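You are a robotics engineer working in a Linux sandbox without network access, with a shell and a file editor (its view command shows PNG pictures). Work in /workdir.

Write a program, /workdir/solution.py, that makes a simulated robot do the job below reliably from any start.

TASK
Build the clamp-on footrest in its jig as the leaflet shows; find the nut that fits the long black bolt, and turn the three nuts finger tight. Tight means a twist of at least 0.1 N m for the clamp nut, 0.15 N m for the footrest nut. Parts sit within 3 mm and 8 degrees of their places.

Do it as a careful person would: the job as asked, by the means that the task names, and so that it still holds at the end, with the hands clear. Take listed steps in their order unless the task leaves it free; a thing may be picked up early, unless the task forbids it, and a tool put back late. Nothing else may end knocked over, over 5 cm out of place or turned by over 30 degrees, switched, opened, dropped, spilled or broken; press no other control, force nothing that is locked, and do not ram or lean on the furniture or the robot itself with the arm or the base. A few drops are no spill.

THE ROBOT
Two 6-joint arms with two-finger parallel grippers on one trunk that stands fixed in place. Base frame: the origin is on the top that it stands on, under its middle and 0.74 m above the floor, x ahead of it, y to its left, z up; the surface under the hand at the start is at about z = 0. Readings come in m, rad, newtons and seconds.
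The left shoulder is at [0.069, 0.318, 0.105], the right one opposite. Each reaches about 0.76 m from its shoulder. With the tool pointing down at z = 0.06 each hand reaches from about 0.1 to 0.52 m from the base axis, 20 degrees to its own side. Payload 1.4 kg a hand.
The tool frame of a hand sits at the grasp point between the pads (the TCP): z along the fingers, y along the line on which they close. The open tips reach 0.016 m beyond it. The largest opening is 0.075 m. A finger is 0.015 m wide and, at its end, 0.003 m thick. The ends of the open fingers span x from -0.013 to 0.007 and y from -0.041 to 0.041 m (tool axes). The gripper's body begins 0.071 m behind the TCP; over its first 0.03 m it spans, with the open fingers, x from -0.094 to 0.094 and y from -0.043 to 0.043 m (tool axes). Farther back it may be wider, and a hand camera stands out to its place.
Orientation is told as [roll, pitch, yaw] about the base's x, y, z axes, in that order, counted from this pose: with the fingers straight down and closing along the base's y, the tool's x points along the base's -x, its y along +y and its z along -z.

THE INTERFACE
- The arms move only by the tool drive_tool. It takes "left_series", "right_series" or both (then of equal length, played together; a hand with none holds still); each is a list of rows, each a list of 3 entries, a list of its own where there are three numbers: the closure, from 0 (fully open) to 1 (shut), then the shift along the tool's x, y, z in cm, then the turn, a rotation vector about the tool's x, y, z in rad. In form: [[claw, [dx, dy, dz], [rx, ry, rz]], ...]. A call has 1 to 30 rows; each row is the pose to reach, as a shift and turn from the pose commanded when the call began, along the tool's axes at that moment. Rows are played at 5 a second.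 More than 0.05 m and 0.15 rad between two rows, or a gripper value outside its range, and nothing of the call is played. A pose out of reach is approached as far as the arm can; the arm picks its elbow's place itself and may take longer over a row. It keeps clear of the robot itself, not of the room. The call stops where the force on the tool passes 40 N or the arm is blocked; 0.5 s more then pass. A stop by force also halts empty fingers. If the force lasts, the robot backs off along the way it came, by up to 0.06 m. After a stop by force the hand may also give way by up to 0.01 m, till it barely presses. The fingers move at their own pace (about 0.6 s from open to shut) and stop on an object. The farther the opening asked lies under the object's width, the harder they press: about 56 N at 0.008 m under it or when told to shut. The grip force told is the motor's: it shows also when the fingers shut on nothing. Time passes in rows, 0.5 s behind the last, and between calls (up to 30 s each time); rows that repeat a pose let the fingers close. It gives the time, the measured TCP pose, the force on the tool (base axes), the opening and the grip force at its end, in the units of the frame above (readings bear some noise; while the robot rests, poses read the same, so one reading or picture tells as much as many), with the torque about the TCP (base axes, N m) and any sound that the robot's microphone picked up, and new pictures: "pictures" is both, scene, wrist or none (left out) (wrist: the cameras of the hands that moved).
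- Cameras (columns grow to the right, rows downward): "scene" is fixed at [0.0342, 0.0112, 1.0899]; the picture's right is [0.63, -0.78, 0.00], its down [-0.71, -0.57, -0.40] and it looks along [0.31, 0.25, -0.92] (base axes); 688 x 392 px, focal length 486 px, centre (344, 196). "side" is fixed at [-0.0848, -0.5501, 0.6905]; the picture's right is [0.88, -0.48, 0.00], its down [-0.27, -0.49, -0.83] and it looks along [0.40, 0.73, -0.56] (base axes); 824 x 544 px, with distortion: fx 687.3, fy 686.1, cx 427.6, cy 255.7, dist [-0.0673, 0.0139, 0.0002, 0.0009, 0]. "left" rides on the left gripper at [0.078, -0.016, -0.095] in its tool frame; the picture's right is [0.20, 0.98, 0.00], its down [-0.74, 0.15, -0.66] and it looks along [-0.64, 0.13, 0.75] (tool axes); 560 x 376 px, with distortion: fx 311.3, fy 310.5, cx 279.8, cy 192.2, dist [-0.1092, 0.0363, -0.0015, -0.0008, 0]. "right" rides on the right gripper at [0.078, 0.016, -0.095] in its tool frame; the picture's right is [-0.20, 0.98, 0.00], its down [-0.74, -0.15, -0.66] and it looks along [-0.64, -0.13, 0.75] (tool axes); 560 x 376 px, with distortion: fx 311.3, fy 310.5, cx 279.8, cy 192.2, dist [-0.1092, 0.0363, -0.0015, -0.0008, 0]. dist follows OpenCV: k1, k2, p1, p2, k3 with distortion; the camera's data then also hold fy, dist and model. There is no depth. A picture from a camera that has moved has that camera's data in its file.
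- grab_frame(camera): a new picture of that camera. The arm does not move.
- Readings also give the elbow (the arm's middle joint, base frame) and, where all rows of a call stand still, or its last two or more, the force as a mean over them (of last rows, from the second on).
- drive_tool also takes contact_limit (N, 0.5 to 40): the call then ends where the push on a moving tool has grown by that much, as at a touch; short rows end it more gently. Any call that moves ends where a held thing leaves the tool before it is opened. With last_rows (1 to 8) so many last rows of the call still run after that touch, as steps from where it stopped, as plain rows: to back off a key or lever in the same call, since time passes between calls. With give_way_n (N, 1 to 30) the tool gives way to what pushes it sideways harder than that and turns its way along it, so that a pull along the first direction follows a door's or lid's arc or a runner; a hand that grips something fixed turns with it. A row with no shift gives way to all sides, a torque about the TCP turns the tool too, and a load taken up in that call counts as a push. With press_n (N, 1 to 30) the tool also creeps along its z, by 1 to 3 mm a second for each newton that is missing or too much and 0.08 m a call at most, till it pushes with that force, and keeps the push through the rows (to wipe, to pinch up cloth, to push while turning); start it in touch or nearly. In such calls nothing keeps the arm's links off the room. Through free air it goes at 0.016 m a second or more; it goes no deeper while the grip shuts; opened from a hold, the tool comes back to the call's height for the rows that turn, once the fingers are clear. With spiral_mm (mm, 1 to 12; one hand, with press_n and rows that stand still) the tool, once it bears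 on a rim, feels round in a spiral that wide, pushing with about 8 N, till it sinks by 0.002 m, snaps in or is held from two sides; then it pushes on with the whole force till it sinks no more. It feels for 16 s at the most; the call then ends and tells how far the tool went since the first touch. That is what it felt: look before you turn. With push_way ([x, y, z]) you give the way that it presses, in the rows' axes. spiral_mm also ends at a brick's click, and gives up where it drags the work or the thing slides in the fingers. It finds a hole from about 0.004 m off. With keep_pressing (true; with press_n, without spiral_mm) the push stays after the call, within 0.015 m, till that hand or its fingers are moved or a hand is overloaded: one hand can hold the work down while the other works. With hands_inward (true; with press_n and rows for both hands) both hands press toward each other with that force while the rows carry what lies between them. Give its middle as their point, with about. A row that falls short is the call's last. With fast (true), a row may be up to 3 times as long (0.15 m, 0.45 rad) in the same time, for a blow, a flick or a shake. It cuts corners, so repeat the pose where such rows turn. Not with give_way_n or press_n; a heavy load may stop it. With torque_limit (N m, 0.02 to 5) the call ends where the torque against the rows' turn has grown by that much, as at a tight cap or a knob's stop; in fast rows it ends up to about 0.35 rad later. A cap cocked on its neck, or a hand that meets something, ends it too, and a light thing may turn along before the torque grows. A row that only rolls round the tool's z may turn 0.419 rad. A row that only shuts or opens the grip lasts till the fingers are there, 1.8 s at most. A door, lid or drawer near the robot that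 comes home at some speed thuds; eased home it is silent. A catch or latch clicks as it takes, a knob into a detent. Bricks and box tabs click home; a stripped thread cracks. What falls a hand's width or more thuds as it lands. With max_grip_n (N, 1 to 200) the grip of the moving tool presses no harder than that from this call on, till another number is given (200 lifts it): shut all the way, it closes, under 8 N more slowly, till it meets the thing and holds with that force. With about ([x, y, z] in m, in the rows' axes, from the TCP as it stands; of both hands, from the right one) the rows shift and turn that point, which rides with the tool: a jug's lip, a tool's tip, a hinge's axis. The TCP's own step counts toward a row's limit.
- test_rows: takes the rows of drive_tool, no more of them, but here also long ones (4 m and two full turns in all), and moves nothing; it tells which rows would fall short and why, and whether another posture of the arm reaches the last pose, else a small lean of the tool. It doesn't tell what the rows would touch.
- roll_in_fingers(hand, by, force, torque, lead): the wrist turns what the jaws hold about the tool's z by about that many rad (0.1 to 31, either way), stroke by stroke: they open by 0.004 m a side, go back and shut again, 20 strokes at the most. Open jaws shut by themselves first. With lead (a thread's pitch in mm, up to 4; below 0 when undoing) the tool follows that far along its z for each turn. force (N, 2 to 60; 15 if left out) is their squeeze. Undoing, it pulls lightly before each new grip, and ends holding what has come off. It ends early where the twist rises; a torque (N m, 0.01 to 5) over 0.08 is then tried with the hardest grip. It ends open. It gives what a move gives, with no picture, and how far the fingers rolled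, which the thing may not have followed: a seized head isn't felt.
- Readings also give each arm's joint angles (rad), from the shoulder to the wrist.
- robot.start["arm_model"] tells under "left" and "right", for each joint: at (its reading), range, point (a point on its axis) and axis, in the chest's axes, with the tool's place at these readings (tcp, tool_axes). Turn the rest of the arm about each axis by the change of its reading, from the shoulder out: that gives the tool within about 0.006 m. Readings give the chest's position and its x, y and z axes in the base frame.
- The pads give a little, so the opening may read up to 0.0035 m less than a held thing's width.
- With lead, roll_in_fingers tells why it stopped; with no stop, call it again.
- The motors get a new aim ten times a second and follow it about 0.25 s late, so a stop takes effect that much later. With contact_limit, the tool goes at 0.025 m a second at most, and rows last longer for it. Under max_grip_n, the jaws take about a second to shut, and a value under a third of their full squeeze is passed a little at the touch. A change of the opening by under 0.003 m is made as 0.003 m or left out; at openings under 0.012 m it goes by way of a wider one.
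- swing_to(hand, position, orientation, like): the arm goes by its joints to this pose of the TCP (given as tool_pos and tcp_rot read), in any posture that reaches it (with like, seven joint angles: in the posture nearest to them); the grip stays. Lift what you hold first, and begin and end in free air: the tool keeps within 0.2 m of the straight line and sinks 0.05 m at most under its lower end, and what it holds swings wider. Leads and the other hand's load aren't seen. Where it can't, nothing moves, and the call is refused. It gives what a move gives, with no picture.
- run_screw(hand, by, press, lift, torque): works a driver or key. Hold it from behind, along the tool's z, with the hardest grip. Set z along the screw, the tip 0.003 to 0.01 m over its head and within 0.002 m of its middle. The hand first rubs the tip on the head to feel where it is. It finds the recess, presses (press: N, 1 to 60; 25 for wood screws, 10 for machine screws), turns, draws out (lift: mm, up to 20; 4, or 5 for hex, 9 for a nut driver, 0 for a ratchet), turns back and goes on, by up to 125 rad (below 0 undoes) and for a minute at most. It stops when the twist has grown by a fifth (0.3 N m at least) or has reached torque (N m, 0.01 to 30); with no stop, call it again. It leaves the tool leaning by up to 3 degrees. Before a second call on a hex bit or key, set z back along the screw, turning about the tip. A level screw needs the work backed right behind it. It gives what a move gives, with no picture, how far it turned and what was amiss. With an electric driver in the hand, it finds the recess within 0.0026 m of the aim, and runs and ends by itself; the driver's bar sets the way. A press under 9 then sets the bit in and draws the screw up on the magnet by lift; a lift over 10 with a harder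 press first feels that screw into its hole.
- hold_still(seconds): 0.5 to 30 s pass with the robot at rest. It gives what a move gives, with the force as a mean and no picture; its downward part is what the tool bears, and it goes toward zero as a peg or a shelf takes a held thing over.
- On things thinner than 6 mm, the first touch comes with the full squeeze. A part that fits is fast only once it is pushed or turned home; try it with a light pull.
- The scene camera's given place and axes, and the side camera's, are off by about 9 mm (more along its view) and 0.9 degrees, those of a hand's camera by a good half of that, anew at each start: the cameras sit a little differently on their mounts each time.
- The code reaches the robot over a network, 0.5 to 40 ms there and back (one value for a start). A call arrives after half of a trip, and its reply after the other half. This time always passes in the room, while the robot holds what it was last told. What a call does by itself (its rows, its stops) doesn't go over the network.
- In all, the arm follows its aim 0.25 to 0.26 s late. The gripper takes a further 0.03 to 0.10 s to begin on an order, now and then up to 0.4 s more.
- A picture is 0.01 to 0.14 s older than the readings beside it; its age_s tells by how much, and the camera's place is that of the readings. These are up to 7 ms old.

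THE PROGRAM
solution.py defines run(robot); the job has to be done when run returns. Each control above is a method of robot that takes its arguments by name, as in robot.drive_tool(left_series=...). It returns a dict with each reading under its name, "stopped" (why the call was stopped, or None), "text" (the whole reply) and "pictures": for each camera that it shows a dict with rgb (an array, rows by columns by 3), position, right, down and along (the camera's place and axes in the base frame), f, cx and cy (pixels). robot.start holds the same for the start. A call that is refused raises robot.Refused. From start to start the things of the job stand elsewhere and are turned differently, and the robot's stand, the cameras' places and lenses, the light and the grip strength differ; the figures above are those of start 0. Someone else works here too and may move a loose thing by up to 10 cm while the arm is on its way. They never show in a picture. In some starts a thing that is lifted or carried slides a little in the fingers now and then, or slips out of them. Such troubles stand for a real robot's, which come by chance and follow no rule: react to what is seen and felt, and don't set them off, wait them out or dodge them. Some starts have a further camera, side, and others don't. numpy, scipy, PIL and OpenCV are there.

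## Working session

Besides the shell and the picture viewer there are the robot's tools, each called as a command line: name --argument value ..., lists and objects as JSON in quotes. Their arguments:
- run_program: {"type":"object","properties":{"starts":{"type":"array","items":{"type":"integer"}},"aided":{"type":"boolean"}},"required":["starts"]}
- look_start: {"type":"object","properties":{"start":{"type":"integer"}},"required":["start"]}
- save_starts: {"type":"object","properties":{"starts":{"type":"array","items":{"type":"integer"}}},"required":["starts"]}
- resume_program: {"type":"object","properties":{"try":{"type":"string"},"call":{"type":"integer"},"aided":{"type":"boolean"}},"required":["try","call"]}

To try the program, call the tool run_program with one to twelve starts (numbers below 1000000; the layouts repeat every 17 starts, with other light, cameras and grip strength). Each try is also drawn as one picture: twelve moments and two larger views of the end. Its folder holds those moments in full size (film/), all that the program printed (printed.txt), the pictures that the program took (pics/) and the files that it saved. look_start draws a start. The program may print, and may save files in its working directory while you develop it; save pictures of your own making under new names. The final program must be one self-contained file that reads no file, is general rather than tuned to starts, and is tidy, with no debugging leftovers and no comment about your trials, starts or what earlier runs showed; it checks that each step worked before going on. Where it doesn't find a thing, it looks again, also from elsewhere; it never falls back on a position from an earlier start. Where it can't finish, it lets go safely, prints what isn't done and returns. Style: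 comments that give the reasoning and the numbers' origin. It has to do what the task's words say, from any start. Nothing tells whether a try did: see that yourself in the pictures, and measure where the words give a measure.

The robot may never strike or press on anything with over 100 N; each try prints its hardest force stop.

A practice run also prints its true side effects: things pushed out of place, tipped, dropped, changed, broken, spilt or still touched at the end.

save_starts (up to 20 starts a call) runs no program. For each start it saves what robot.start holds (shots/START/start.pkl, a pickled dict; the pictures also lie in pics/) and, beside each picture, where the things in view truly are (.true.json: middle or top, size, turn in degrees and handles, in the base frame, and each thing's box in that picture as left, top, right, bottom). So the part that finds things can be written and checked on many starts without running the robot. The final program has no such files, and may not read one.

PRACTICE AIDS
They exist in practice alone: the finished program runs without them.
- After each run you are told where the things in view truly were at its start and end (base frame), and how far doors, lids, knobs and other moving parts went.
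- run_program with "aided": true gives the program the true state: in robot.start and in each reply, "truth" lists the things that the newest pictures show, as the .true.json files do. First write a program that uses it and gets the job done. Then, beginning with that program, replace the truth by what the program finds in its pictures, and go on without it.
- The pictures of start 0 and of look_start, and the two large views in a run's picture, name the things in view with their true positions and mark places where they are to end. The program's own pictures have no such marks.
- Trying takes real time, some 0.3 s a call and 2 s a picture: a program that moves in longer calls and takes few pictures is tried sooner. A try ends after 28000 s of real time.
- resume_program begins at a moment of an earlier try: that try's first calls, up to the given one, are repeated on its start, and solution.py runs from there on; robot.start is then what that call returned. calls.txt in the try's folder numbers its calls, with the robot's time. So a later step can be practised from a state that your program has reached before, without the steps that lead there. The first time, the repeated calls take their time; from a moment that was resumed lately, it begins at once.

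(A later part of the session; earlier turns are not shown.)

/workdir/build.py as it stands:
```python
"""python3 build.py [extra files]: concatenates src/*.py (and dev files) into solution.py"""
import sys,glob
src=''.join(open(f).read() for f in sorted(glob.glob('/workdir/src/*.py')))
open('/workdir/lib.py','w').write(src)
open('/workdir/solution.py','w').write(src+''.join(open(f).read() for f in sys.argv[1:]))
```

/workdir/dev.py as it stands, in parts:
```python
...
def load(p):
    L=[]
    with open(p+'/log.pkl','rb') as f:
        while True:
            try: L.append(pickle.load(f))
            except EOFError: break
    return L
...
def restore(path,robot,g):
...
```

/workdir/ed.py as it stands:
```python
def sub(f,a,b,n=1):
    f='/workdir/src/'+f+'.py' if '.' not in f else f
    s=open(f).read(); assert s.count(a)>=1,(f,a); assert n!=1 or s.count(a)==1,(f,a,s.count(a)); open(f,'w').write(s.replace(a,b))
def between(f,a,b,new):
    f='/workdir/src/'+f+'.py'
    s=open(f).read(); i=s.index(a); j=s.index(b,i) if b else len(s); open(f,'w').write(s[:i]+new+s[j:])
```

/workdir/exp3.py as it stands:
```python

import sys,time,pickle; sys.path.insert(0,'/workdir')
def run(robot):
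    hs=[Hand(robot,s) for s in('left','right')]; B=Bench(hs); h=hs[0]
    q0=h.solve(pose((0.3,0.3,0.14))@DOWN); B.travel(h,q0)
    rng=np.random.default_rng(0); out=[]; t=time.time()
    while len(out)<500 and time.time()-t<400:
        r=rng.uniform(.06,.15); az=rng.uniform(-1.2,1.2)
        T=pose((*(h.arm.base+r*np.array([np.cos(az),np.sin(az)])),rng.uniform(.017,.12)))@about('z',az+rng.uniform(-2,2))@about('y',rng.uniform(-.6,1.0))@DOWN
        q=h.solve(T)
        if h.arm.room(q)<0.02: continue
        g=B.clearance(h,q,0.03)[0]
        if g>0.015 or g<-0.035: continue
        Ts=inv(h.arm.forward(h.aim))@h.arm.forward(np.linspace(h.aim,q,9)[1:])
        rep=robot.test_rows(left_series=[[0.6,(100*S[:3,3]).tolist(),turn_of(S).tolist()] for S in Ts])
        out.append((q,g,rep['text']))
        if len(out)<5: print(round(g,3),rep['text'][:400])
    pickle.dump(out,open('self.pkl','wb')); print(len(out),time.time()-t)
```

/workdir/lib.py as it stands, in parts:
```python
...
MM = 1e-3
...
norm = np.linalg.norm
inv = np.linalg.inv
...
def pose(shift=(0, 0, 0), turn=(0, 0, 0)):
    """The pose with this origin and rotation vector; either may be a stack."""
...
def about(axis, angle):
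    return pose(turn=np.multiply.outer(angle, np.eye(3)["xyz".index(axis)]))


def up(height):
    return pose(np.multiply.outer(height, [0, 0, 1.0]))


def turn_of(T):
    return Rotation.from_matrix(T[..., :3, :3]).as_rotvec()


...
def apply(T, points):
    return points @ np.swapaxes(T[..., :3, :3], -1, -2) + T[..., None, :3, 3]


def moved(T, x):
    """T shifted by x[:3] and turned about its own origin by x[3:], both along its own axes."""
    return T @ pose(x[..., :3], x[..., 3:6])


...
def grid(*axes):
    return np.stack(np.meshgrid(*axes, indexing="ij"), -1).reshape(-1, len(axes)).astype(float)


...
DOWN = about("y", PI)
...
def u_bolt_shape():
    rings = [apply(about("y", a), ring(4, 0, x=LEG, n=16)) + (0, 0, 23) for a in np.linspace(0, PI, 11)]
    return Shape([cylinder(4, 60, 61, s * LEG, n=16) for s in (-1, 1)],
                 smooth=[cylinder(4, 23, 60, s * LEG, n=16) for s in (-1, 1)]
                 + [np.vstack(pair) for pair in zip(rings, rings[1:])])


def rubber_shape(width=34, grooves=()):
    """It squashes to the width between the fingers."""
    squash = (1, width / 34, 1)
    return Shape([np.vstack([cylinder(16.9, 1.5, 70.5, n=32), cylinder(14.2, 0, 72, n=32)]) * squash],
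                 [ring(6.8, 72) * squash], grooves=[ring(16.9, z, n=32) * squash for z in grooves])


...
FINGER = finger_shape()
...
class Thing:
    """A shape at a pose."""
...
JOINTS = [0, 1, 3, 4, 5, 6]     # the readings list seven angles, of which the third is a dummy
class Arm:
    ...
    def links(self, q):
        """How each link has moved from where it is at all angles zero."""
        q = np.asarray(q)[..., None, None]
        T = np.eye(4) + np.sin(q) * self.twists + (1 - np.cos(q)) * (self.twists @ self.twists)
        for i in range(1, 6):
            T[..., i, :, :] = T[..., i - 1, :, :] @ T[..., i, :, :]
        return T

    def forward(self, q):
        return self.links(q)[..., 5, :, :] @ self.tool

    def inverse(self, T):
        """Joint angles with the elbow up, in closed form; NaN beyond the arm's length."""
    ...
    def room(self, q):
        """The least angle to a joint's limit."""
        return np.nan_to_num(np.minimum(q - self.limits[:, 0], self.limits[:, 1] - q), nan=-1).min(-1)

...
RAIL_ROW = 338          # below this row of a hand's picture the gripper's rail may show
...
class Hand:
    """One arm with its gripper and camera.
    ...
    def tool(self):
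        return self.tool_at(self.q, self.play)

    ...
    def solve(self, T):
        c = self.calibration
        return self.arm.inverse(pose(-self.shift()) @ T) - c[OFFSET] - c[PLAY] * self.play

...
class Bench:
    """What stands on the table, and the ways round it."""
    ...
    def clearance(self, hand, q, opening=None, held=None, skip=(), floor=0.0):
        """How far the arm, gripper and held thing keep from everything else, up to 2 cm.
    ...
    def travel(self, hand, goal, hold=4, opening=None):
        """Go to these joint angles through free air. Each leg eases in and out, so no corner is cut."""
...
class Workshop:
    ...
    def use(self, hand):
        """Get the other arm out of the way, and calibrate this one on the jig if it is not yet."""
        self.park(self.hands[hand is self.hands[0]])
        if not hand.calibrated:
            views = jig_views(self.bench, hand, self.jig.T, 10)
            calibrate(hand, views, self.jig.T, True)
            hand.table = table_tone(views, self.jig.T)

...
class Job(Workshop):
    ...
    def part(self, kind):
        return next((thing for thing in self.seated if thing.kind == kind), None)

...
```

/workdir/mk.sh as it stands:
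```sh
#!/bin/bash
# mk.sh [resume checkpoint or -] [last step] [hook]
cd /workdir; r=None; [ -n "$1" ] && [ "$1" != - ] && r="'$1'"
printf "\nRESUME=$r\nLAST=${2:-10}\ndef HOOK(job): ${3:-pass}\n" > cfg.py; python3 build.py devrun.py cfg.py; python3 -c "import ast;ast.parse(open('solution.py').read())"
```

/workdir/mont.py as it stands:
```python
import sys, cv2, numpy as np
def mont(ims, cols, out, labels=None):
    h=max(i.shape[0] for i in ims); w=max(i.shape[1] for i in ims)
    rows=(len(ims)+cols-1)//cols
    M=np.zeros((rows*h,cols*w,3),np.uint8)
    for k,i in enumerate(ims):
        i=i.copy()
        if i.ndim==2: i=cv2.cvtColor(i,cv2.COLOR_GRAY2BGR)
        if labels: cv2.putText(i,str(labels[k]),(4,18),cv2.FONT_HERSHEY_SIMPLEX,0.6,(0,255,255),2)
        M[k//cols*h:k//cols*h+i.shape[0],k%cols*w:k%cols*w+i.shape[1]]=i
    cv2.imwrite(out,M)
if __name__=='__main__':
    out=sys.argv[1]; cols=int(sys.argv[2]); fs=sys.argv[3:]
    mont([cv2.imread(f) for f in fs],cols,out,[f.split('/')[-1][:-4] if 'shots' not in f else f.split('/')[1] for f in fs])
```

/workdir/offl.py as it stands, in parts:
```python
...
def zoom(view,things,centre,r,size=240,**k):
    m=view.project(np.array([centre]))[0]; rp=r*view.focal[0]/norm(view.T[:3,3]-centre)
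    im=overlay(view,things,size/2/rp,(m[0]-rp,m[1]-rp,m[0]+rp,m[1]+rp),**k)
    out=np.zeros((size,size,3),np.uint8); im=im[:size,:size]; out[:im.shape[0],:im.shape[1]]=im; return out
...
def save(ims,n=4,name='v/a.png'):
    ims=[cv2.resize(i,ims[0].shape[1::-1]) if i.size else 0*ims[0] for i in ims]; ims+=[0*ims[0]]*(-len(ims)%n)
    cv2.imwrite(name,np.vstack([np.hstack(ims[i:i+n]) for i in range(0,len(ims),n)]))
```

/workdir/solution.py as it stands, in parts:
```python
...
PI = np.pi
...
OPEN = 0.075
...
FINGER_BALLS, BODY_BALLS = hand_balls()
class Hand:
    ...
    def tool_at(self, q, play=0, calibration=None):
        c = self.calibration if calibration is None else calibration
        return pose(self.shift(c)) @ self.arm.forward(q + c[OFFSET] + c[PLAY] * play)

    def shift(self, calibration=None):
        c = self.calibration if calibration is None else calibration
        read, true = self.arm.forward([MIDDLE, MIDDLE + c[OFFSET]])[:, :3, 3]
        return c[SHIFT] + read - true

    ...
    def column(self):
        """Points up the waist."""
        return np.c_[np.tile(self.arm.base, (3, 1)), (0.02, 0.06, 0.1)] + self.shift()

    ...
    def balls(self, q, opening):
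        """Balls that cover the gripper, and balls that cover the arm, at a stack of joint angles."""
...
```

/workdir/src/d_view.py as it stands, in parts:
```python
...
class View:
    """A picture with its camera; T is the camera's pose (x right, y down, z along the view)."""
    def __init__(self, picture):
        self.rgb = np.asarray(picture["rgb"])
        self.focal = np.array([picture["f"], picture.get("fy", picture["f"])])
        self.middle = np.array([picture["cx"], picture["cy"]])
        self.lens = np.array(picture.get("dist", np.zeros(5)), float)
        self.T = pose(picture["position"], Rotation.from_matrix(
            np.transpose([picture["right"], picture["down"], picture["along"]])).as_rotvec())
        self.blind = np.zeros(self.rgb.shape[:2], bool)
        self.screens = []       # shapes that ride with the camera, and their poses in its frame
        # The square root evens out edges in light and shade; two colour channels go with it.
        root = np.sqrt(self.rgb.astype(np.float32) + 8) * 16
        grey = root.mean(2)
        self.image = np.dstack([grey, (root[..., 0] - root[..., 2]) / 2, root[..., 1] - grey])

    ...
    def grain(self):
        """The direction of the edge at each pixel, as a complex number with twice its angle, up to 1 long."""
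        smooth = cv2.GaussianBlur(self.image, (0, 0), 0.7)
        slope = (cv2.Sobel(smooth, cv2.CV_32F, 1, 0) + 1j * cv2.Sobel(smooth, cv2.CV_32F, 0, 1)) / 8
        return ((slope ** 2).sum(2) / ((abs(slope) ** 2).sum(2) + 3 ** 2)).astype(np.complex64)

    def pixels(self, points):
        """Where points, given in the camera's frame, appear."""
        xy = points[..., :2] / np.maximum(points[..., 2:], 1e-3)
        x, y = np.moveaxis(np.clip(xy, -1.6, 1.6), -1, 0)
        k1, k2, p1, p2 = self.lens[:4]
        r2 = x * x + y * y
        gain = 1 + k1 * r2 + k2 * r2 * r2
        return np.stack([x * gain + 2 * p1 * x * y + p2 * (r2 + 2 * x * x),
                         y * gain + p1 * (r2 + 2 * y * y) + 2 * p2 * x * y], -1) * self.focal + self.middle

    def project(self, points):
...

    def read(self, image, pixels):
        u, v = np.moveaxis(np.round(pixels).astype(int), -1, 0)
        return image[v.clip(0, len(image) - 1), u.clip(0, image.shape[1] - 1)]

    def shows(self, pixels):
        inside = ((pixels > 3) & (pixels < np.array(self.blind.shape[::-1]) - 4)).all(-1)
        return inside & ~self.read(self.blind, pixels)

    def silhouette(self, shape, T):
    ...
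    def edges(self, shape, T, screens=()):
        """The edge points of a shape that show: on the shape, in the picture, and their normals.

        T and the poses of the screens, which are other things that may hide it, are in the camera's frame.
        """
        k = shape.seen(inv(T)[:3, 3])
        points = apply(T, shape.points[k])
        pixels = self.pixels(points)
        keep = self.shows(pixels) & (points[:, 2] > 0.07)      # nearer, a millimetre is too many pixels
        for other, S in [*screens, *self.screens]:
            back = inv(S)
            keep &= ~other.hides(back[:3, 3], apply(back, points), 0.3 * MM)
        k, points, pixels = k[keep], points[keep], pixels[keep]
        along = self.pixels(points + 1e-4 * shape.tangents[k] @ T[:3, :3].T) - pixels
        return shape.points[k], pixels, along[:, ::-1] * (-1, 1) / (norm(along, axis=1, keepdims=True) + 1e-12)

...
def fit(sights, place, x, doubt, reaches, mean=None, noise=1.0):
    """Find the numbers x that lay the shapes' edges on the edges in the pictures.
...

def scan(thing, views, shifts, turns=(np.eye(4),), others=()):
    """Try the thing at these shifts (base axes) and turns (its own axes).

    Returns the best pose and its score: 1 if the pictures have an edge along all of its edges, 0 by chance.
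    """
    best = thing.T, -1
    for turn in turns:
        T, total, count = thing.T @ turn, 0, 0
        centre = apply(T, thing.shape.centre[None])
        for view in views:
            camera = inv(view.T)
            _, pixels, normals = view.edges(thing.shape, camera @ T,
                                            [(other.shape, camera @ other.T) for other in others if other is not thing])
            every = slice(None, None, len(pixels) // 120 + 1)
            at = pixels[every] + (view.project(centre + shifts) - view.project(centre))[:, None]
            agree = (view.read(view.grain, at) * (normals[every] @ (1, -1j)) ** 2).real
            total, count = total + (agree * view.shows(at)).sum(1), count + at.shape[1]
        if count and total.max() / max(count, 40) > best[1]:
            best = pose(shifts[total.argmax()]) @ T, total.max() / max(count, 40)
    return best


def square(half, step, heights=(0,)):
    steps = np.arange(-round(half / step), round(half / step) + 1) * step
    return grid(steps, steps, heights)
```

View /workdir/v/a.png

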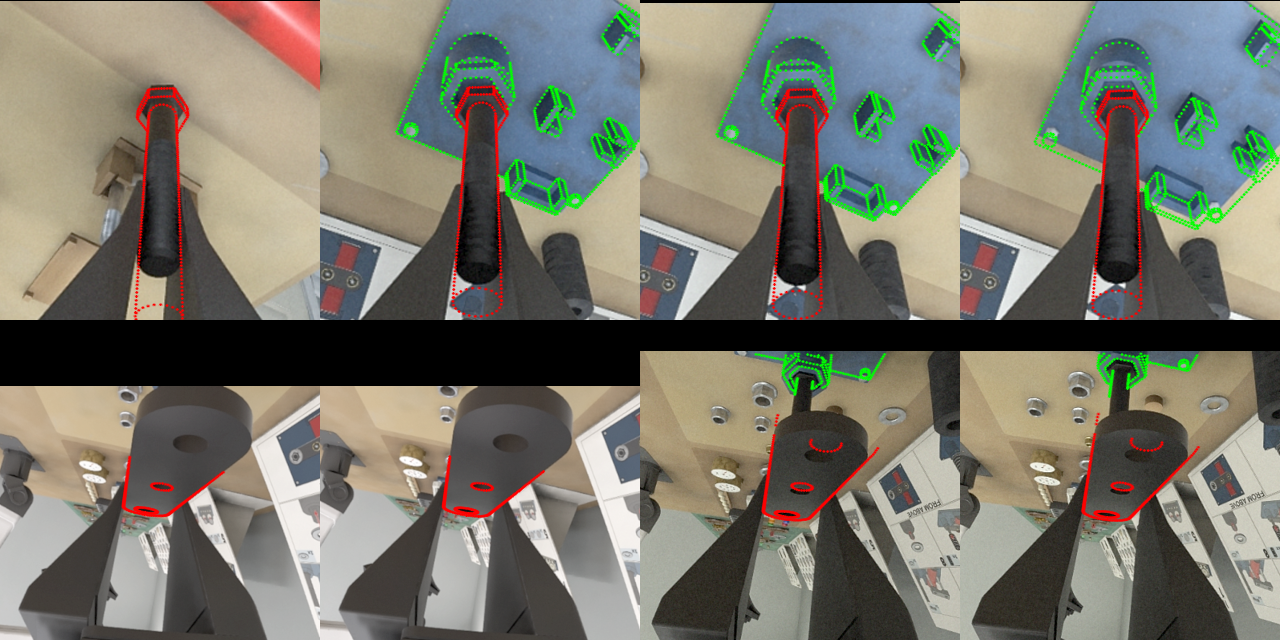

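```bash
cd /workdir; python3 - <<'E'
from ed import *
sub('d_view','''        return ((slope ** 2).sum(2) / ((abs(slope) ** 2).sum(2) + 3 ** 2)).astype(np.complex64)
''','''        return ((slope ** 2).sum(2) / ((abs(slope) ** 2).sum(2) + 3 ** 2)).astype(np.complex64)

    @functools.cached_property
    def grains(self):
        """The grain spread over 0, 2, 4 and 8 pixels, and made up so that a lone edge is nearly as strong."""
        parts = np.dstack([self.grain.real, self.grain.imag])
        spread = [cv2.GaussianBlur(parts, (0, 0), s) @ np.complex64([1, 1j]) * (1 + s * s / 3) ** 0.5 for s in (2, 4, 8)]
        return np.array([self.grain] + [grain / np.maximum(abs(grain), 1) for grain in spread])
''')
sub('d_view','''    def read(self, image, pixels):
        u, v = np.moveaxis(np.round(pixels).astype(int), -1, 0)
        return image[v.clip(0, len(image) - 1), u.clip(0, image.shape[1] - 1)]
''','''    def read(self, image, pixels, *layers):
        u, v = np.moveaxis((pixels + 0.5).astype(int), -1, 0)
        return image[(*layers, v.clip(0, len(self.rgb) - 1), u.clip(0, self.rgb.shape[1] - 1))]
''')
sub('d_view','''        keep = self.shows(pixels) & (points[:, 2] > 0.07)      # nearer, a millimetre is too many pixels
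''','''        # Very near, the arm's error of a millimetre is too many pixels; a held part is free of that error.
        keep = self.shows(pixels) & (points[:, 2] > (0.03 if shape is self.load else 0.07))
''')
sub('d_view','''        self.screens = []       # shapes that ride with the camera, and their poses in its frame
''','''        self.screens = []       # shapes that ride with the camera, and their poses in its frame
        self.load = None        # the shape of what its hand holds
''')
between('d_view','def scan(','def square(','''def scan(thing, views, shifts, turns=(np.eye(4),), others=(), slack=0):
    """Try the thing at these shifts (base axes) and turns (its own axes); edges may be off by the slack.

    Returns the best pose and its score: 1 if the pictures have an edge along all of its edges, 0 by chance.
    """
    best = thing.T, -1
    for turn in turns:
        T, total, count = thing.T @ turn, 0, 0
        for view in views:
            camera = inv(view.T)
            points, _, normals = view.edges(thing.shape, camera @ T,
                                            [(other.shape, camera @ other.T) for other in others if other is not thing])
            every = slice(None, None, len(points) // 120 + 1)
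            points = apply(camera @ T, points[every])
            at = view.pixels(np.float32(points) + np.float32(shifts @ camera[:3, :3].T)[:, None])
            grain = (view.read(view.grains, at, np.digitize(view.focal[0] * slack / points[:, 2], (1.4, 2.8, 5.6)))
                     if slack else view.read(view.grain, at))
            agree = (grain * (normals[every] @ (1, -1j)) ** 2).real
            total, count = total + (agree * view.shows(at)).sum(1), count + len(points)
        if count and total.max() / max(count, 40) > best[1]:
            best = pose(shifts[total.argmax()]) @ T, total.max() / max(count, 40)
    return best


''')
sub('d_view','''        k1, k2, p1, p2 = self.lens[:4]
''','''        k1, k2, p1, p2 = self.lens[:4].tolist()
''')
sub('d_view','''        return np.stack([x * gain + 2 * p1 * x * y + p2 * (r2 + 2 * x * x),
                         y * gain + p1 * (r2 + 2 * y * y) + 2 * p2 * x * y], -1) * self.focal + self.middle
''','''        gain += 2 * (p1 * y + p2 * x)
        (fx, fy), (cx, cy) = self.focal.tolist(), self.middle.tolist()
        return np.stack([(x * gain + p2 * r2) * fx + cx, (y * gain + p1 * r2) * fy + cy], -1)
''')
sub('d_view','''        inside = ((pixels > 3) & (pixels < np.array(self.blind.shape[::-1]) - 4)).all(-1)
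        return inside & ~self.read(self.blind, pixels)
''','''        (u, v), (rows, columns) = np.moveaxis(pixels, -1, 0), self.blind.shape
        return (u > 3) & (v > 3) & (u < columns - 4) & (v < rows - 4) & ~self.read(self.blind, pixels)
''')
sub('e_hand','''                        for s in (-1, 1)]
        return view
''','''                        for s in (-1, 1)]
        view.load = self.held and self.held.shape
        return view
''')
open('src/d_view.py','a').write('''

def between_pads(part, view, tool, others):
    """The pose of a held part, which may have slid and swung between the pads; its score; and whether it has."""
    pads = tool @ up(0.008)

    def refined(T, doubt):
        trial = Thing(part.kind, T, part.shape)
        cameras = inv(view.T)[None]
        sights = [(view, part.shape, [(other.shape, cameras[0] @ other.T) for other in others])]
        doubts = np.array([doubt, 0.3 * MM, doubt, 0.01, 20 * doubt, 0.015])
        x, _ = fit(sights, lambda x: cameras @ moved(pads, x) @ inv(pads) @ T, np.zeros(6), doubts, (8, 5, 3, 2, 2), noise=2)
        trial.T = moved(pads, x) @ inv(pads) @ T
        return trial.T, scan(trial, [view], np.zeros((1, 3)), others=others)[1]

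    best, still = refined(part.T, 1 * MM)
    shifts = grid(np.arange(-24, 24.1, 1.2), [0], np.arange(-12, 26.1, 1.2)) @ tool[:3, :3].T * MM
    swings = inv(part.T) @ pads @ about("y", np.arange(-0.45, 0.46, 0.03)) @ inv(pads) @ part.T

    def penalty(T):
        """Small slides are likelier than large ones."""
        off = inv(pads) @ T @ inv(part.T) @ pads
        return 0.2 * norm(turn_of(off)) + 3 * norm(off[:3, 3])

    rough = [scan(part, [view], shifts, [swing], others, 1.2 * MM) for swing in swings]
    rough = sorted(rough, key=lambda trial: penalty(trial[0]) - trial[1])[:6]
    T, score = max((refined(T, 2 * MM) for T, _ in rough), key=lambda trial: trial[1] - penalty(trial[0]))
    return (T, score, True) if score - penalty(T) > still + 0.03 else (best, still, False)
''')
E
./mk.sh - 10; cat > t6.py <<'E'
from offl import *
def redo(k,r,w):
    v=View(r['pictures']['left']); v.T=k['mount']; v.blind[RAIL_ROW:]=True
    v.screens=[(FINGER, inv(k['mount']) @ np.diag([1, s, 1, 1]) @ pose((0, w/2, 0))) for s in (-1, 1)]
    kind=k['part'][0]; t=Thing(kind,k['mount']@inv(k['view'])@k['part'][1],rubber_shape(w*1000,range(9,64,9)) if kind=='rubber' else None); v.load=t.shape
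    return v,t
def sights2(run):
    L=dev.load(run); out=[]
    for i,(n,k,r) in enumerate(L):
        if 'left_width' in r: w=r['left_width']
        if n=='grab_frame': last=r
        if n=='note:sight': out.append((k,last,w))
    return out
if __name__=='__main__':
  ims=[]
  for s in (24,19,21,22):
    prev=None
    for i,(k,r,w) in enumerate(sights2('runs/015_start%d'%s)):
        if k['part'][0]!=prev: n=0
        prev=k['part'][0]; n+=1
        if n>2: continue
        v,t=redo(k,r,w); t0=time.time(); T,sc,slid=between_pads(t,v,np.eye(4),[]); pads=up(.008); off=inv(pads)@T@inv(t.T)@pads
        print(s,i,t.kind,'%.2f'%sc,slid,(off[:3,3]*1000).round(1),(turn_of(off)*1000).round(),'%.1fs'%(time.time()-t0))
        if slid: t.T=T; ims.append(zoom(v,[t],t.centre,t.shape.radius*1.2,300))
  save(ims)
E
python3 t6.py
```

```text
24 0 bolt 0.71 True [ 0.2  0.1 14.7] [-14. -78.  -0.] 0.3s
24 1 bolt 0.64 True [-0.1  0.1  8.9] [-10. -53.   3.] 0.3s
19 0 bolt 0.72 False [ 0.1 -0.  -0.1] [-0. -1. -0.] 0.3s
19 1 bolt 0.71 False [ 0.7 -0.1  0.5] [ 1. 12. -3.] 0.3s
19 5 U-bolt 0.56 False [-0.  -0.   0.1] [ 0. -0. -0.] 0.4s
19 6 U-bolt 0.64 False [ 0.1  0.  -0.1] [ 1. -2.  1.] 0.3s
19 9 tube 0.82 False [0. 0. 0.] [-0. -1.  0.] 0.3s
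19 10 tube 0.81 False [-0.  -0.1 -0.4] [0. 2. 1.] 0.3s
19 13 saddle 0.82 False [ 0.1 -0.  -0.2] [-2.  1.  0.] 0.2s
19 14 saddle 0.83 False [ 0.2 -0.1 -0.3] [-0.  2.  0.] 0.2s
19 18 bracket 0.86 False [ 0.4 -0.1 -0.5] [-1. -1.  1.] 0.3s
19 19 bracket 0.82 False [ 0.3 -0.  -0.4] [-1. -1.  0.] 0.3s
21 0 bolt 0.60 True [-2.7  0.2  1.2] [-1. -8. -5.] 0.3s
21 1 bolt 0.60 False [-0.1  0.   0.1] [-1.  1. -3.] 0.2s
21 7 U-bolt 0.44 False [-0.1  0.   0.3] [-1. -0. -1.] 0.3s
21 8 U-bolt 0.69 False [ 0. -0. -0.] [-1. -1. -0.] 0.3s
21 11 tube 0.76 False [-0.1 -0.   0. ] [-1.  0.  0.] 0.3s
21 12 tube 0.87 True [-0.5  0.   0.2] [-0.  2. -1.] 0.3s
21 15 saddle 0.81 False [-0.1  0.   0.1] [-1. -1.  0.] 0.2s
21 16 saddle 0.81 False [ 0.1 -0.  -0.2] [-1.  1. -0.] 0.2s
21 19 bracket 0.82 True [-5.7  0.4  4.6] [ -4.  20. -11.] 0.2s
21 20 bracket 0.84 True [-5.7  0.4  4.6] [ -3.  20. -10.] 0.2s
22 0 bolt 0.71 False [-0.  -0.   0.1] [-0.  0.  0.] 0.2s
22 1 bolt 0.66 False [ 0. -0. -0.] [-0. -0.  1.] 0.2s
22 10 U-bolt 0.52 False [-0.1  0.   0.2] [ 1. -1. -1.] 0.3s
22 11 U-bolt 0.63 False [-0. -0.  0.] [-0. -0. -1.] 0.3s
22 14 tube 0.83 False [-0.2  0.   0.1] [-0.  1. -0.] 0.3s
22 15 tube 0.79 False [-0.6 -0.2 -0.6] [  0. -12.   4.] 0.3s
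22 19 saddle 0.73 False [ 0. -0. -0.] [-1.  0. -0.] 0.2s
22 20 saddle 0.84 False [-0. -0.  0.] [ 0. -1.  1.] 0.2s
22 24 bracket 0.84 False [-0.1  0.2  0.3] [ 6. -8. 10.] 0.3s
22 25 bracket 0.81 False [ 0.1  0.1 -0.1] [ 1.  0. -2.] 0.3s
22 33 clamp nut 0.50 False [-0.1  0.   0.1] [-0. -4.  1.] 0.2s
22 34 clamp nut 0.55 False [-0.   0.   0.1] [-0. -2.  0.] 0.2s
22 44 rubber 0.41 False [0. 0. 0.] [0. 0. 1.] 0.3s
22 45 rubber 0.44 False [ 0. -0. -0.] [-0. -0.  1.] 0.3s
22 50 washer 0.68 True [-0.9  0.1  1.4] [ -1. -14.  -0.] 0.2s
22 51 washer 0.65 False [-0.  0.  0.] [ 3.  0. -2.] 0.2s
```

View /workdir/v/a.png

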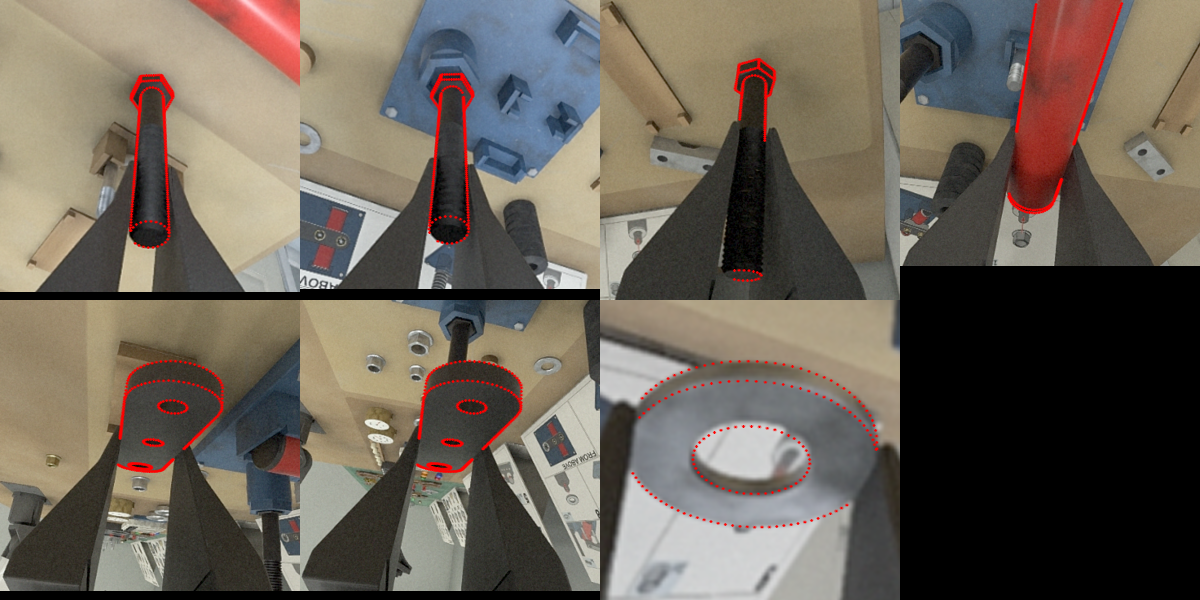

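```bash
cd /workdir; cat > t7.py <<'E'
from offl import *
F=[]
for s in range(17,25):
    run='runs/015_start%d'%s; job=dev.restore(run[5:]+'/s0',None,lib.__dict__); h=job.hand; L=dev.load(run); seen=0; q=None
    for n,k,r in L[1:]:
        if n=='drive_tool' and 'left_series' in k:
            if len(k['left_series'])>8 and s!=24: F.append(r['left_force'])
            if r['stopped'] or any('out of reach' in key for key in r):
                seen+=1
                if seen<3 and 'torque' not in str(r['stopped']):
                    print(s,r['_n'],r['stopped'],[(key,r[key]) for key in r if 'reach' in key]); 
                    T=h.arm.forward(q)@pose(np.array([x[1] for x in k['left_series']])/100,[x[2] for x in k['left_series']]); Q=h.arm.inverse(T)
                    print('  rows',len(T),'from',q,'got',np.array(r['left_joint angles'])[JOINTS],'goal',Q[-1],T[-1,:3,3],'room',h.arm.room(Q).min().round(2), 'clr',job.bench.clearance(h,Q).min().round(4))
        if 'left_joint angles' in r: q=np.array(r['left_joint angles'])[JOINTS]
F=np.array(F); print(len(F),np.percentile(F[:,2],[0,1,10,50,90,99,100]),np.percentile(norm(F[:,:2],axis=1),[50,90,99,100])); print(h.arm.limits.T)
E
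python3 t7.py
```

```text
18 120 None [('left hand out of reach, approached as far as the arm can', "row 25 (row 25: the arm would meet the robot's body; short by 0.024 m and 0.087 rad)")]
  rows 30 from [ 0.9  -0.64  2.35  1.27  1.16  1.44] got [2.26 0.07 1.67 1.39 1.91 1.68] goal [2.21 0.28 1.56 1.38 2.04 1.81] [-0.11  0.01  0.11] room 0.11 clr 0.0176
18 125 None [('left hand out of reach, approached as far as the arm can', "row 15 (row 15: the arm would meet the robot's body; short by 0.015 m and 0.07 rad)")]
  rows 24 from [ 2.31 -0.12  2.09  0.91  2.   -1.22] got [ 2.56  0.08  1.73  1.38  1.96 -1.49] goal [ 2.41  0.37  1.63  1.41  2.15 -1.72] [-0.09 -0.01  0.12] room 0.12 clr 0.0121
20 212 None [('left hand out of reach, approached as far as the arm can', "row 9 (row 9: the arm would meet the robot's body; short by 0.005 m and 0.07 rad)")]
  rows 16 from [-1.23 -0.22  2.14  1.46  1.49  0.45] got [-0.92  0.08  2.18  1.39  1.59  0.11] goal [-0.85  0.19  2.26  1.27  1.63  0.03] [0.12 0.39 0.04] room 0.1 clr -0.019
20 221 None [('left hand out of reach, approached as far as the arm can', "row 24 (row 24: the arm would meet the robot's body; short by 0.013 m and 0.035 rad)")]
  rows 29 from [-0.53 -0.21  2.15  1.46  1.71 -0.32] got [-0.84  0.12  2.19  1.38  1.62  0.04] goal [-0.87  0.18  2.24  1.29  1.61  0.06] [0.13 0.38 0.04] room 0.01 clr -0.0188
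815 [-5.3  -4.3  -2.6   0.6   2.1   3.27  5.4 ] [2.72 4.65 6.4  7.54]
[[-2.58 -1.54  0.03 -1.54  0.03 -2.06]
 [ 3.02  2.06  3.05  1.54  3.11  2.06]]
```

```bash
cd /workdir; cat > t7.py <<'E'
from offl import *
job=dev.restore('015_start20/s3',None,lib.__dict__); h=job.hand; cal=h.calibration.copy(); print(cal[:6],h.shift()*1000,h.arm.points,h.lag.T*1000)
for q in ([-0.92,0.08,2.18,1.39,1.59,0.11],[-0.84,0.12,2.19,1.38,1.62,0.04],[-0.85,0.19,2.26,1.27,1.63,0.03]):
  for c in (cal,0*cal):
    h.calibration=c; Q=np.array([q]); g,radii,arm,th=h.balls(Q,OPEN); n=2*len(FINGER_BALLS); out=[]
    for a,b in (h.column[[0,-1],None],(arm[:,0],arm[:,7])):
        off,axis=g-a[:,None],(b-a)[:,None]; al=np.clip((off*axis).sum(2,keepdims=True)/(axis**2).sum(2,keepdims=True),0,1); ap=norm(off-al*axis,axis=2)
        out+=[ap[:,:n].min(),(ap-radii)[:,n:].min()]
    print(np.array(out)*1000,h.tool_at(Q)[0,:3,3]*1000,'pitch',q[1]+q[2]+q[3]-PI)
E
python3 t7.py; ls old; grep -l test_rows *.py old/* runs/*/solution.py
```

```text
[-0.    0.   -0.    0.04 -0.04 -0.04] [ 9.12  4.82 -1.13] [[0.06 0.3  0.06]
 [0.08 0.3  0.1 ]
 [0.08 0.3  0.37]
 [0.02 0.3  0.61]
 [0.02 0.3  0.69]
 [0.02 0.3  0.69]] [[  0.22 -11.41  -1.87  -3.17   0.64  -4.57]
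 [  5.28  20.89  12.82   9.95  11.02  11.38]]
[ 96.65 114.17  86.18  41.06] [138.76 386.49  75.37] pitch 0.5084073464102072
[103.53 109.76  94.79  44.61] [129.93 389.09  69.93] pitch 0.5084073464102072
[ 97.62 109.75  90.24  35.24] [137.37 384.16  69.69] pitch 0.5484073464102068
[102.46 105.12  98.48  38.35] [128.96 386.52  64.28] pitch 0.5484073464102068
[90.58 89.38 99.2  30.59] [131.12 381.81  42.22] pitch 0.5784073464102066
[ 95.12  85.6  107.31  33.83] [122.49 384.    36.76] pitch 0.5784073464102066
explore4.py
exp3.py
runs/008_start8/solution.py
```

```bash
cd /workdir; python3 - <<'E'
import dev
L=dev.load('runs/008_start8'); T=[(k,r) for n,k,r in L if n=='test_rows']; print(len(T))
seen=set()
for k,r in T:
    t=r['text']; key=t[:14]+str('body' in t)+str('itself' in t)
    if key not in seen and len(seen)<5: seen.add(key); print(list(r.keys()),len(k['left_series']),t[:500])
E
grep -n "test_rows" -B12 -A6 exp3.py | cut -c1-200 | head -50
```

```text
3-def run(robot):
4-    hs=[Hand(robot,s) for s in('left','right')]; B=Bench(hs); h=hs[0]
5-    q0=h.solve(pose((0.3,0.3,0.14))@DOWN); B.travel(h,q0)
6-    rng=np.random.default_rng(0); out=[]; t=time.time()
7-    while len(out)<500 and time.time()-t<400:
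8-        r=rng.uniform(.06,.15); az=rng.uniform(-1.2,1.2)
9-        T=pose((*(h.arm.base+r*np.array([np.cos(az),np.sin(az)])),rng.uniform(.017,.12)))@about('z',az+rng.uniform(-2,2))@about('y',rng.uniform(-.6,1.0))@DOWN
10-        q=h.solve(T)
11-        if h.arm.room(q)<0.02: continue
12-        g=B.clearance(h,q,0.03)[0]
13-        if g>0.015 or g<-0.035: continue
14-        Ts=inv(h.arm.forward(h.aim))@h.arm.forward(np.linspace(h.aim,q,9)[1:])
15:        rep=robot.test_rows(left_series=[[0.6,(100*S[:3,3]).tolist(),turn_of(S).tolist()] for S in Ts])
16-        out.append((q,g,rep['text']))
17-        if len(out)<5: print(round(g,3),rep['text'][:400])
18-    pickle.dump(out,open('self.pkl','wb')); print(len(out),time.time()-t)Traceback (most recent call last):
  File "<stdin>", line 2, in <module>
  File "/workdir/dev.py", line 20, in load
    with open(p+'/log.pkl','rb') as f:
         ~~~~^^^^^^^^^^^^^^^^^^^
FileNotFoundError: [Errno 2] No such file or directory: 'runs/008_start8/log.pkl'
```

```bash
cd /workdir; cat > t7.py <<'E'
from offl import *
import collections,re
D=pickle.load(open('runs/008_start8/self.pkl','rb')); print(len(D))
C=collections.Counter(re.sub(r'[0-9.]+','#',t)[:260] for q,g,t in D)
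for k,v in C.most_common(4): print(v,k)
job=dev.restore('015_start20/s3',None,lib.__dict__); h=job.hand; h.calibration=np.zeros(21)
Q=np.array([d[0] for d in D]); bad=np.array(['body' in d[2] or 'itself' in d[2] for d in D]); print(bad.sum())
g,radii,arm,th=h.balls(Q,OPEN); n=2*len(FINGER_BALLS); out=[]
for a,b in (h.column[[0,-1],None],(arm[:,0],arm[:,7])):
    off,axis=g-a[:,None],(b-a)[:,None]; al=np.clip((off*axis).sum(2,keepdims=True)/(axis**2).sum(2,keepdims=True),0,1); ap=norm(off-al*axis,axis=2)
    out+=[ap[:,:n].min(1),(ap-radii)[:,n:-3].min(1),(ap-radii)[:,-3:].min(1)]
O=np.array(out).T*1000; print(np.percentile(O[~bad],[0,1,5],axis=0)); 
rest=bad&(O[:,0]>54)&(O[:,3]>47); print(rest.sum()); print(np.c_[O[rest],Q[rest]][:25])
E
python3 t7.py
```

```text
500
183 every row is in reach
84 left hand would fall short: row #, # (row #: the arm would meet the robot's body; short by # m and # rad; no clear posture reaches the last pose from here)
76 left hand would fall short: row # (row #: the arm would meet the robot's body; short by # m and # rad; no clear posture reaches the last pose from here)
43 left hand would fall short: row # (row #: the arm would meet the robot's body; short by # m and # rad; no clear posture reaches the last pose from here; it does with the tool turned by [-#, #, #] rad about the base axes)
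317
[[43.43 63.89 40.75 44.44 47.63 20.83]
 [46.81 66.61 45.42 45.67 49.19 22.62]
 [59.13 74.26 60.97 47.49 57.16 28.92]]
66
[[ 77.66  67.85  23.32  60.95  48.42  19.79   0.66  -0.64   2.64   1.03   1.6    0.26]
 [ 97.83 117.12 146.66  94.45 104.8  100.32  -1.9    0.5    2.3    1.19   1.03   0.42]
 [ 79.3   95.48 109.5   69.9   82.06  79.85   1.78   0.19   2.49   1.06   2.12  -0.66]
 [ 61.34 102.45  96.    80.25  84.36  58.49  -1.4    0.21   2.35   1.21   1.36   0.28]
 [ 65.65  86.42  75.31  48.03  65.99  36.16  -0.47  -0.77   2.34   1.39   1.45  -0.58]
 [120.57 120.29  57.06 107.22  99.74  26.32   0.98  -0.28   2.37   1.13   1.57   0.05]
 [ 67.99  91.58 105.36  54.49  68.93  47.63  -0.26   0.18   2.36   1.32   1.96  -0.4 ]
 [ 66.57 101.88  84.79  60.59  78.4   21.15   0.13  -0.12   2.32   1.36   1.68  -0.24]
 [135.96 125.67  51.91 116.47 105.89  26.58   0.15  -0.64   2.36   1.11   1.57   0.  ]
 [ 55.68  75.53  70.91  55.76  55.47  42.88  -1.23  -0.25   2.47   1.21   1.47   0.31]
 [ 79.68  79.07  44.43  61.42  59.01  30.36  -0.49  -0.44   2.52   1.06   1.57  -0.54]
 [ 99.17 102.74  64.95  82.32  84.15  50.9    1.23  -0.27   2.5    0.94   1.59  -0.62]
 [ 76.7  140.99 127.78  75.44 106.34  34.51   0.85   0.49   2.14   1.5    1.64  -0.05]
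 [ 86.99 112.14 126.62  70.15  85.13  67.46   1.79   0.04   2.27   1.37   1.91  -0.51]
 [ 71.87  88.87  76.32  57.64  67.95  37.7    1.36  -0.28   2.38   1.26   1.68  -0.46]
 [ 63.89  54.79  36.85  49.    38.85  32.54   0.64  -1.05   2.63   1.12   1.91   0.61]
 [ 64.45  77.82 117.9   47.07  59.75  99.86  -0.53  -0.42   2.58   1.03   1.51   0.99]
 [ 71.26 103.88  83.17  63.69  80.76  20.68   1.21  -0.16   2.31   1.35   1.66  -0.23]
 [ 98.57 149.54 121.88 102.94 121.22  49.61   1.36   0.38   2.11   1.39   1.74  -0.18]
 [ 90.29 153.9  139.91  89.94 118.2   51.18   0.88   0.52   2.08   1.5    1.49   0.06]
 [ 99.61  98.65  52.33  81.62  79.75  33.91  -0.13  -0.65   2.41   1.14   1.41  -0.55]
 [ 66.13  86.99  79.65  62.99  66.76  47.77  -1.24  -0.21   2.41   1.23   1.47   0.31]
 [ 69.22  81.48 117.4   52.1   63.39  98.98  -1.34  -0.46   2.59   0.98   1.62   1.03]
 [ 67.65  82.19 130.45  50.61  62.82 112.65   0.48  -0.42   2.6    1.08   1.27   1.19]
 [ 78.48  77.03  36.58  61.75  58.03  25.88  -0.49  -0.43   2.57   1.01   1.57  -0.52]]
```

```bash
cd /workdir; cat > exp6.py <<'E'

import time,pickle,re
def note(*a,**k): pass
def run(robot):
    hs=[Hand(robot,s) for s in('left','right')]; B=Bench(hs); h=hs[0]
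    B.travel(hs[1],np.array([-0.5,-0.3,1.75,1.2,PI/2,0]))
    B.travel(h,h.solve(pose((0.33,0.3,0.14))@DOWN))
    rng=np.random.default_rng(0); out=[]; t=time.time(); B.leaflets=[]
    while len(out)<1500 and time.time()-t<700:
        pole=len(out)%6==5
        z=rng.uniform(.017,.06) if rng.uniform()<.6 else rng.uniform(.06,.2)
        if pole:
            az=rng.uniform(0.2,2.6); centre=np.zeros(2); R=about('z',-1.5+rng.uniform(-2,2))@about('y',rng.uniform(-.6,.6))@about('x',rng.uniform(-.3,.3))@DOWN
        else:
            az=rng.uniform(-1.7,1.7); centre=h.arm.base; R=about('z',az+rng.uniform(-2,2))@about('y',rng.uniform(-.9,.9))@about('x',rng.normal(0,.15))@DOWN
            if rng.uniform()<.5: R=about('z',az)@about('y',rng.uniform(0,.6))@about('z',-az)@R
        rs=np.arange(.28,.02,-.0035); T=pose(np.c_[centre+np.outer(rs,[np.cos(az),np.sin(az)]),0*rs+z])@R
        q=h.solve(T); ok=h.arm.room(q)>0.01
        if ok.sum()<10: continue
        fixed=B.fixed
        if not pole: B.fixed=[]
        g=B.clearance(h,q,0.03,floor=-1); B.fixed=fixed
        free=np.flatnonzero(ok&(g>0.0))
        if not len(free): continue
        a=max(free[-1]-(20 if pole else 14),free[0]); q=q[a:a+25]; q=q[np.cumprod(h.arm.room(q)>0.01).astype(bool)]
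        if len(q)<12: continue
        Q=np.vstack([np.linspace(h.aim,q[0],6)[1:-1],q])
        Ts=inv(h.arm.forward(h.aim))@h.arm.forward(Q); claw=[0,0.6][len(out)%2]
        try: rep=robot.test_rows(left_series=[[claw,(100*S[:3,3]).tolist(),turn_of(S).tolist()] for S in Ts])
        except robot.Refused: continue
        out.append((Q,claw,pole,rep['text']))
    pickle.dump(out,open('self.pkl','wb')); print(len(out),time.time()-t)
E
python3 build.py exp6.py
```

```text
(no output)
```

run_program --starts '[8]'

```text
start 8: the program ran to its end; ended at 72 s after 1504 calls; force stops 0; side effects: none; picture: runs/016_start8/film.png
truly, at the start (base frame, m): clamp u-bolt middle [0.233, 0.285, 0.033], turned -90.0 degrees; long black footrest bolt middle [0.2, 0.35, 0.053], turned -104.0 degrees; crash bar tube middle [0.462, 0.234, 0.014], turned -175.0 degrees; clamp saddle middle [0.323, 0.368, 0.007], turned 6.0 degrees; footrest bracket middle [0.229, 0.13, 0.013], turned -99.0 degrees; footrest rubber middle [0.465, 0.381, 0.036], turned 129.0 degrees; footrest washer middle [0.475, -0.014, 0.002], turned -97.0 degrees; clamp nut middle [0.269, 0.236, 0.006], turned -27.0 degrees; clamp nut middle [0.258, -0.056, 0.006], turned 112.0 degrees; footrest nut middle [0.482, 0.13, 0.007], turned -38.0 degrees; large bezel middle [0.343, -0.285, 0.007], turned -90.0 degrees; small bezel middle [0.338, -0.203, 0.007], turned -90.0 degrees; speedometer middle [0.25, -0.29, 0.013], turned -90.0 degrees; fuel gauge middle [0.25, -0.211, 0.013], turned -90.0 degrees; warning bulb middle [0.223, -0.366, 0.016], turned -90.0 degrees; leaflet middle [0.607, -0.455, 0.133], turned -90.0 degrees
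truly, at the end (base frame, m): clamp u-bolt middle [0.233, 0.285, 0.033], turned -90.0 degrees; long black footrest bolt middle [0.2, 0.35, 0.053], turned -104.0 degrees; crash bar tube middle [0.462, 0.234, 0.014], turned -175.0 degrees; clamp saddle middle [0.323, 0.368, 0.007], turned 6.0 degrees; footrest bracket middle [0.229, 0.13, 0.013], turned -99.0 degrees; footrest rubber middle [0.465, 0.381, 0.036], turned 129.0 degrees; footrest washer middle [0.475, -0.014, 0.002], turned -97.0 degrees; clamp nut middle [0.269, 0.236, 0.006], turned -27.0 degrees; clamp nut middle [0.258, -0.056, 0.006], turned 112.0 degrees; footrest nut middle [0.482, 0.13, 0.007], turned -38.0 degrees; warning bulb middle [0.223, -0.366, 0.016], turned -90.0 degrees; speedometer middle [0.25, -0.29, 0.013], turned -90.0 degrees; large bezel middle [0.343, -0.285, 0.007], turned -90.0 degrees; fuel gauge middle [0.25, -0.211, 0.013], turned -90.0 degrees; small bezel middle [0.338, -0.203, 0.007], turned -90.0 degrees; oversize nut middle [0.313, 0.005, 0.008], turned -50.0 degrees
1500 244.99016761779785
```

```bash
cd /workdir; cat > selfit.py <<'E'
from offl import *
import re,collections
D=pickle.load(open('runs/016_start8/self.pkl','rb'))
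job=dev.restore('015_start20/s3',None,lib.__dict__); h=job.hand; h.calibration=np.zeros(21)
rows=[]
for Q,claw,pole,t in D:
    m=re.search(r'\(row (\d+): ([^;]*); short by ([0-9.]+) m',t)
    if m and 'body' not in m[2]: continue
    f=int(m[1])-1 if m else len(Q)
    rows.append((Q,claw,pole,f))
def sets(pole,claw=None):
    R=[r for r in rows if r[2]==pole and (claw is None or r[1]==claw)]
    good=np.vstack([Q[max(f-4,0):f] for Q,c,p,f in R if f>0]); bad=np.array([Q[f] for Q,c,p,f in R if 4<f<len(Q)]); last=np.array([Q[f-1] for Q,c,p,f in R if 4<f<len(Q)])
    return good,bad,last
def local(Q,i):
    """tool pose in the frame of link i (at zero angles), origin at the base axis"""
    L=h.arm.links(Q); return pose(-np.r_[h.arm.base,0])@inv(L[:,i])@L[:,5]@h.arm.tool
if __name__=='__main__':
    print(len(D),len(rows),collections.Counter((p,min(f,5) if f<len(Q) else 'free') for Q,c,p,f in rows))
    print((h.arm.points-np.r_[h.arm.base,0])*1000,(h.arm.tool[:3,3]-np.r_[h.arm.base,0])*1000)
    import matplotlib; matplotlib.use('Agg'); import matplotlib.pyplot as plt
    fig,ax=plt.subplots(2,4,figsize=(15,8)); good,bad,last=sets(False)
    for j,p in enumerate([(0,0,0.01),(0.078,0.0,-0.095),(-0.09,0,-0.08),(0,0,-0.12)]):
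        for i in (0,1):
            for S,c in ((good[::2],'g'),(bad,'r')):
                P=apply(local(S,i),np.array([p]))[:,0]*1000; ax[i,j].plot(np.hypot(P[:,0]-20*i,P[:,1]),P[:,2],c+'.',ms=2)
            ax[i,j].set_aspect('equal'); ax[i,j].grid(); ax[i,j].set_title(f'{p} link{i}')
    plt.tight_layout(); plt.savefig('v/a.png',dpi=75)
E
python3 selfit.py
```

```text
1500 1479 Counter({(False, 5): 965, (False, 'free'): 157, (False, 4): 111, (True, 3): 77, (True, 5): 67, (True, 'free'): 51, (True, 4): 41, (False, 3): 7, (True, 2): 3})
[[  0.     0.    64.  ]
 [ 19.99   0.   104.9 ]
 [ 19.95   0.   368.95]
 [-39.98   0.   614.  ]
 [-39.98   0.   687.95]
 [-39.98   0.   687.95]] [   3.98 -166.25  687.86]Traceback (most recent call last):
  File "/workdir/selfit.py", line 21, in <module>
    import matplotlib; matplotlib.use('Agg'); import matplotlib.pyplot as plt
    ^^^^^^^^^^^^^^^^^
ModuleNotFoundError: No module named 'matplotlib'
```

```bash
cd /workdir; cat > t7.py <<'E'
from selfit import *
from scipy.optimize import least_squares
good,bad,last=sets(False); mid=(bad+last)/2
print(len(good),len(mid))
# spheres in the tool frame (x,y,z,r), mirrored in y where flagged
S0=np.array([(0,38,10,8),(-10,42,-15,12),(-30,45,-45,15),(-88,40,-80,15),(0,40,-80,15),(80,-16,-100,25),(50,-10,-125,20),(-44,0,-125,32),(-44,0,-166,32),(80,16,-100,15),(-60,45,-60,10)],float)
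mir=np.array([1,1,1,1,1,0,0,0,0,0,1],bool)
# capsules: link, a, b, r
C0=np.array([(0,0,20,0,0,100,45),(20,-25,105,20,25,105,40),(20,0,130,20,0,369,35)],float); link=[0,0,1]
def prep(Q): return [local(Q,i) for i in (0,1)]
Pm,Pg=prep(mid),prep(good[::2])
def dist(P,S,C):
    S=np.vstack([S,S[mir]*(1,-1,1,1)]); out=[]
    pts=[apply(p,S[:,:3]*MM)*1000 for p in P]
    for c,l in zip(C,link):
        off=pts[l]-c[:3]; ax=c[3:6]-c[:3]; t=np.clip(off@ax/(ax@ax),0,1)
        out.append(norm(off-t[...,None]*ax,axis=2)-c[6]-S[:,3])
    return np.stack(out,1)
def un(x): return x[:S0.size].reshape(S0.shape),x[S0.size:].reshape(C0.shape)
x0=np.r_[S0.ravel(),C0.ravel()]
def res(x,soft):
    S,C=un(x); d=dist(Pm,S,C).reshape(len(mid),-1); m=d.min(1); m=m-soft*np.log(np.exp(-(d-m[:,None])/soft).sum(1))
    return np.r_[m,np.minimum(dist(Pg,S,C).min((1,2)),0),(x-x0)*0.03]
x=x0
for soft in (3,1,0.3):
    x=least_squares(res,x,args=(soft,),loss='soft_l1',f_scale=1.5,max_nfev=40).x; S,C=un(x); d=dist(Pm,S,C); m=d.min((1,2)); print(soft,np.percentile(m,[0,1,10,50,90,99,100]))
print(S.round(1));print(C.round(1)); k=d.reshape(len(d),-1).argmin(1); print(np.bincount(k,minlength=d[0].size).reshape(d.shape[1:]))
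pickle.dump((S,C),open('selfm.pkl','wb'))
E
python3 t7.py
```

```text
4953 965
3 [-6.35 -4.19 -0.9   2.23  5.57 11.33 23.19]
1 [-3.02 -1.62 -0.61  0.73  2.32  4.67  9.65]
0.3 [-3.85 -1.76 -0.64  0.45  1.89  3.74  9.39]
[[ -27.8   13.9 -114.8    7.6]
 [ -37.4    3.6 -149.8    7.7]
 [ -38.9   11.  -158.4    7.7]
 [ -60.2   19.9 -164.    11.1]
 [ -47.1    8.3 -169.5    7.5]
 [ -29.7    1.1 -164.7    8. ]
 [ -40.5   -0.8 -164.9    7.2]
 [ -55.     1.7 -167.7   12.2]
 [ -29.4   -7.4 -172.3    8.1]
 [ -18.8   -2.9 -155.5    8.8]
 [ -44.3   -2.2 -166.6    6.9]]
[[162.3  -1.1  37.1  91.4   1.  246.6  -5.8]
 [165.   -0.3 187.9  19.4   1.6 188.8  -5.8]
 [172.8  -0.2 111.5 262.8   0.1 349.1  -5.5]]
[[ 7  2  8  2  5  2  2  6  0  0  3  3  1  5  1  1  2]
 [ 0 16 12  4  7  3 10 20  2  2  6  1 17  5  3  2  8]
 [ 3 36 46  4 43 76 70 66 44 47 98  9 62 38 16 40 99]]
```

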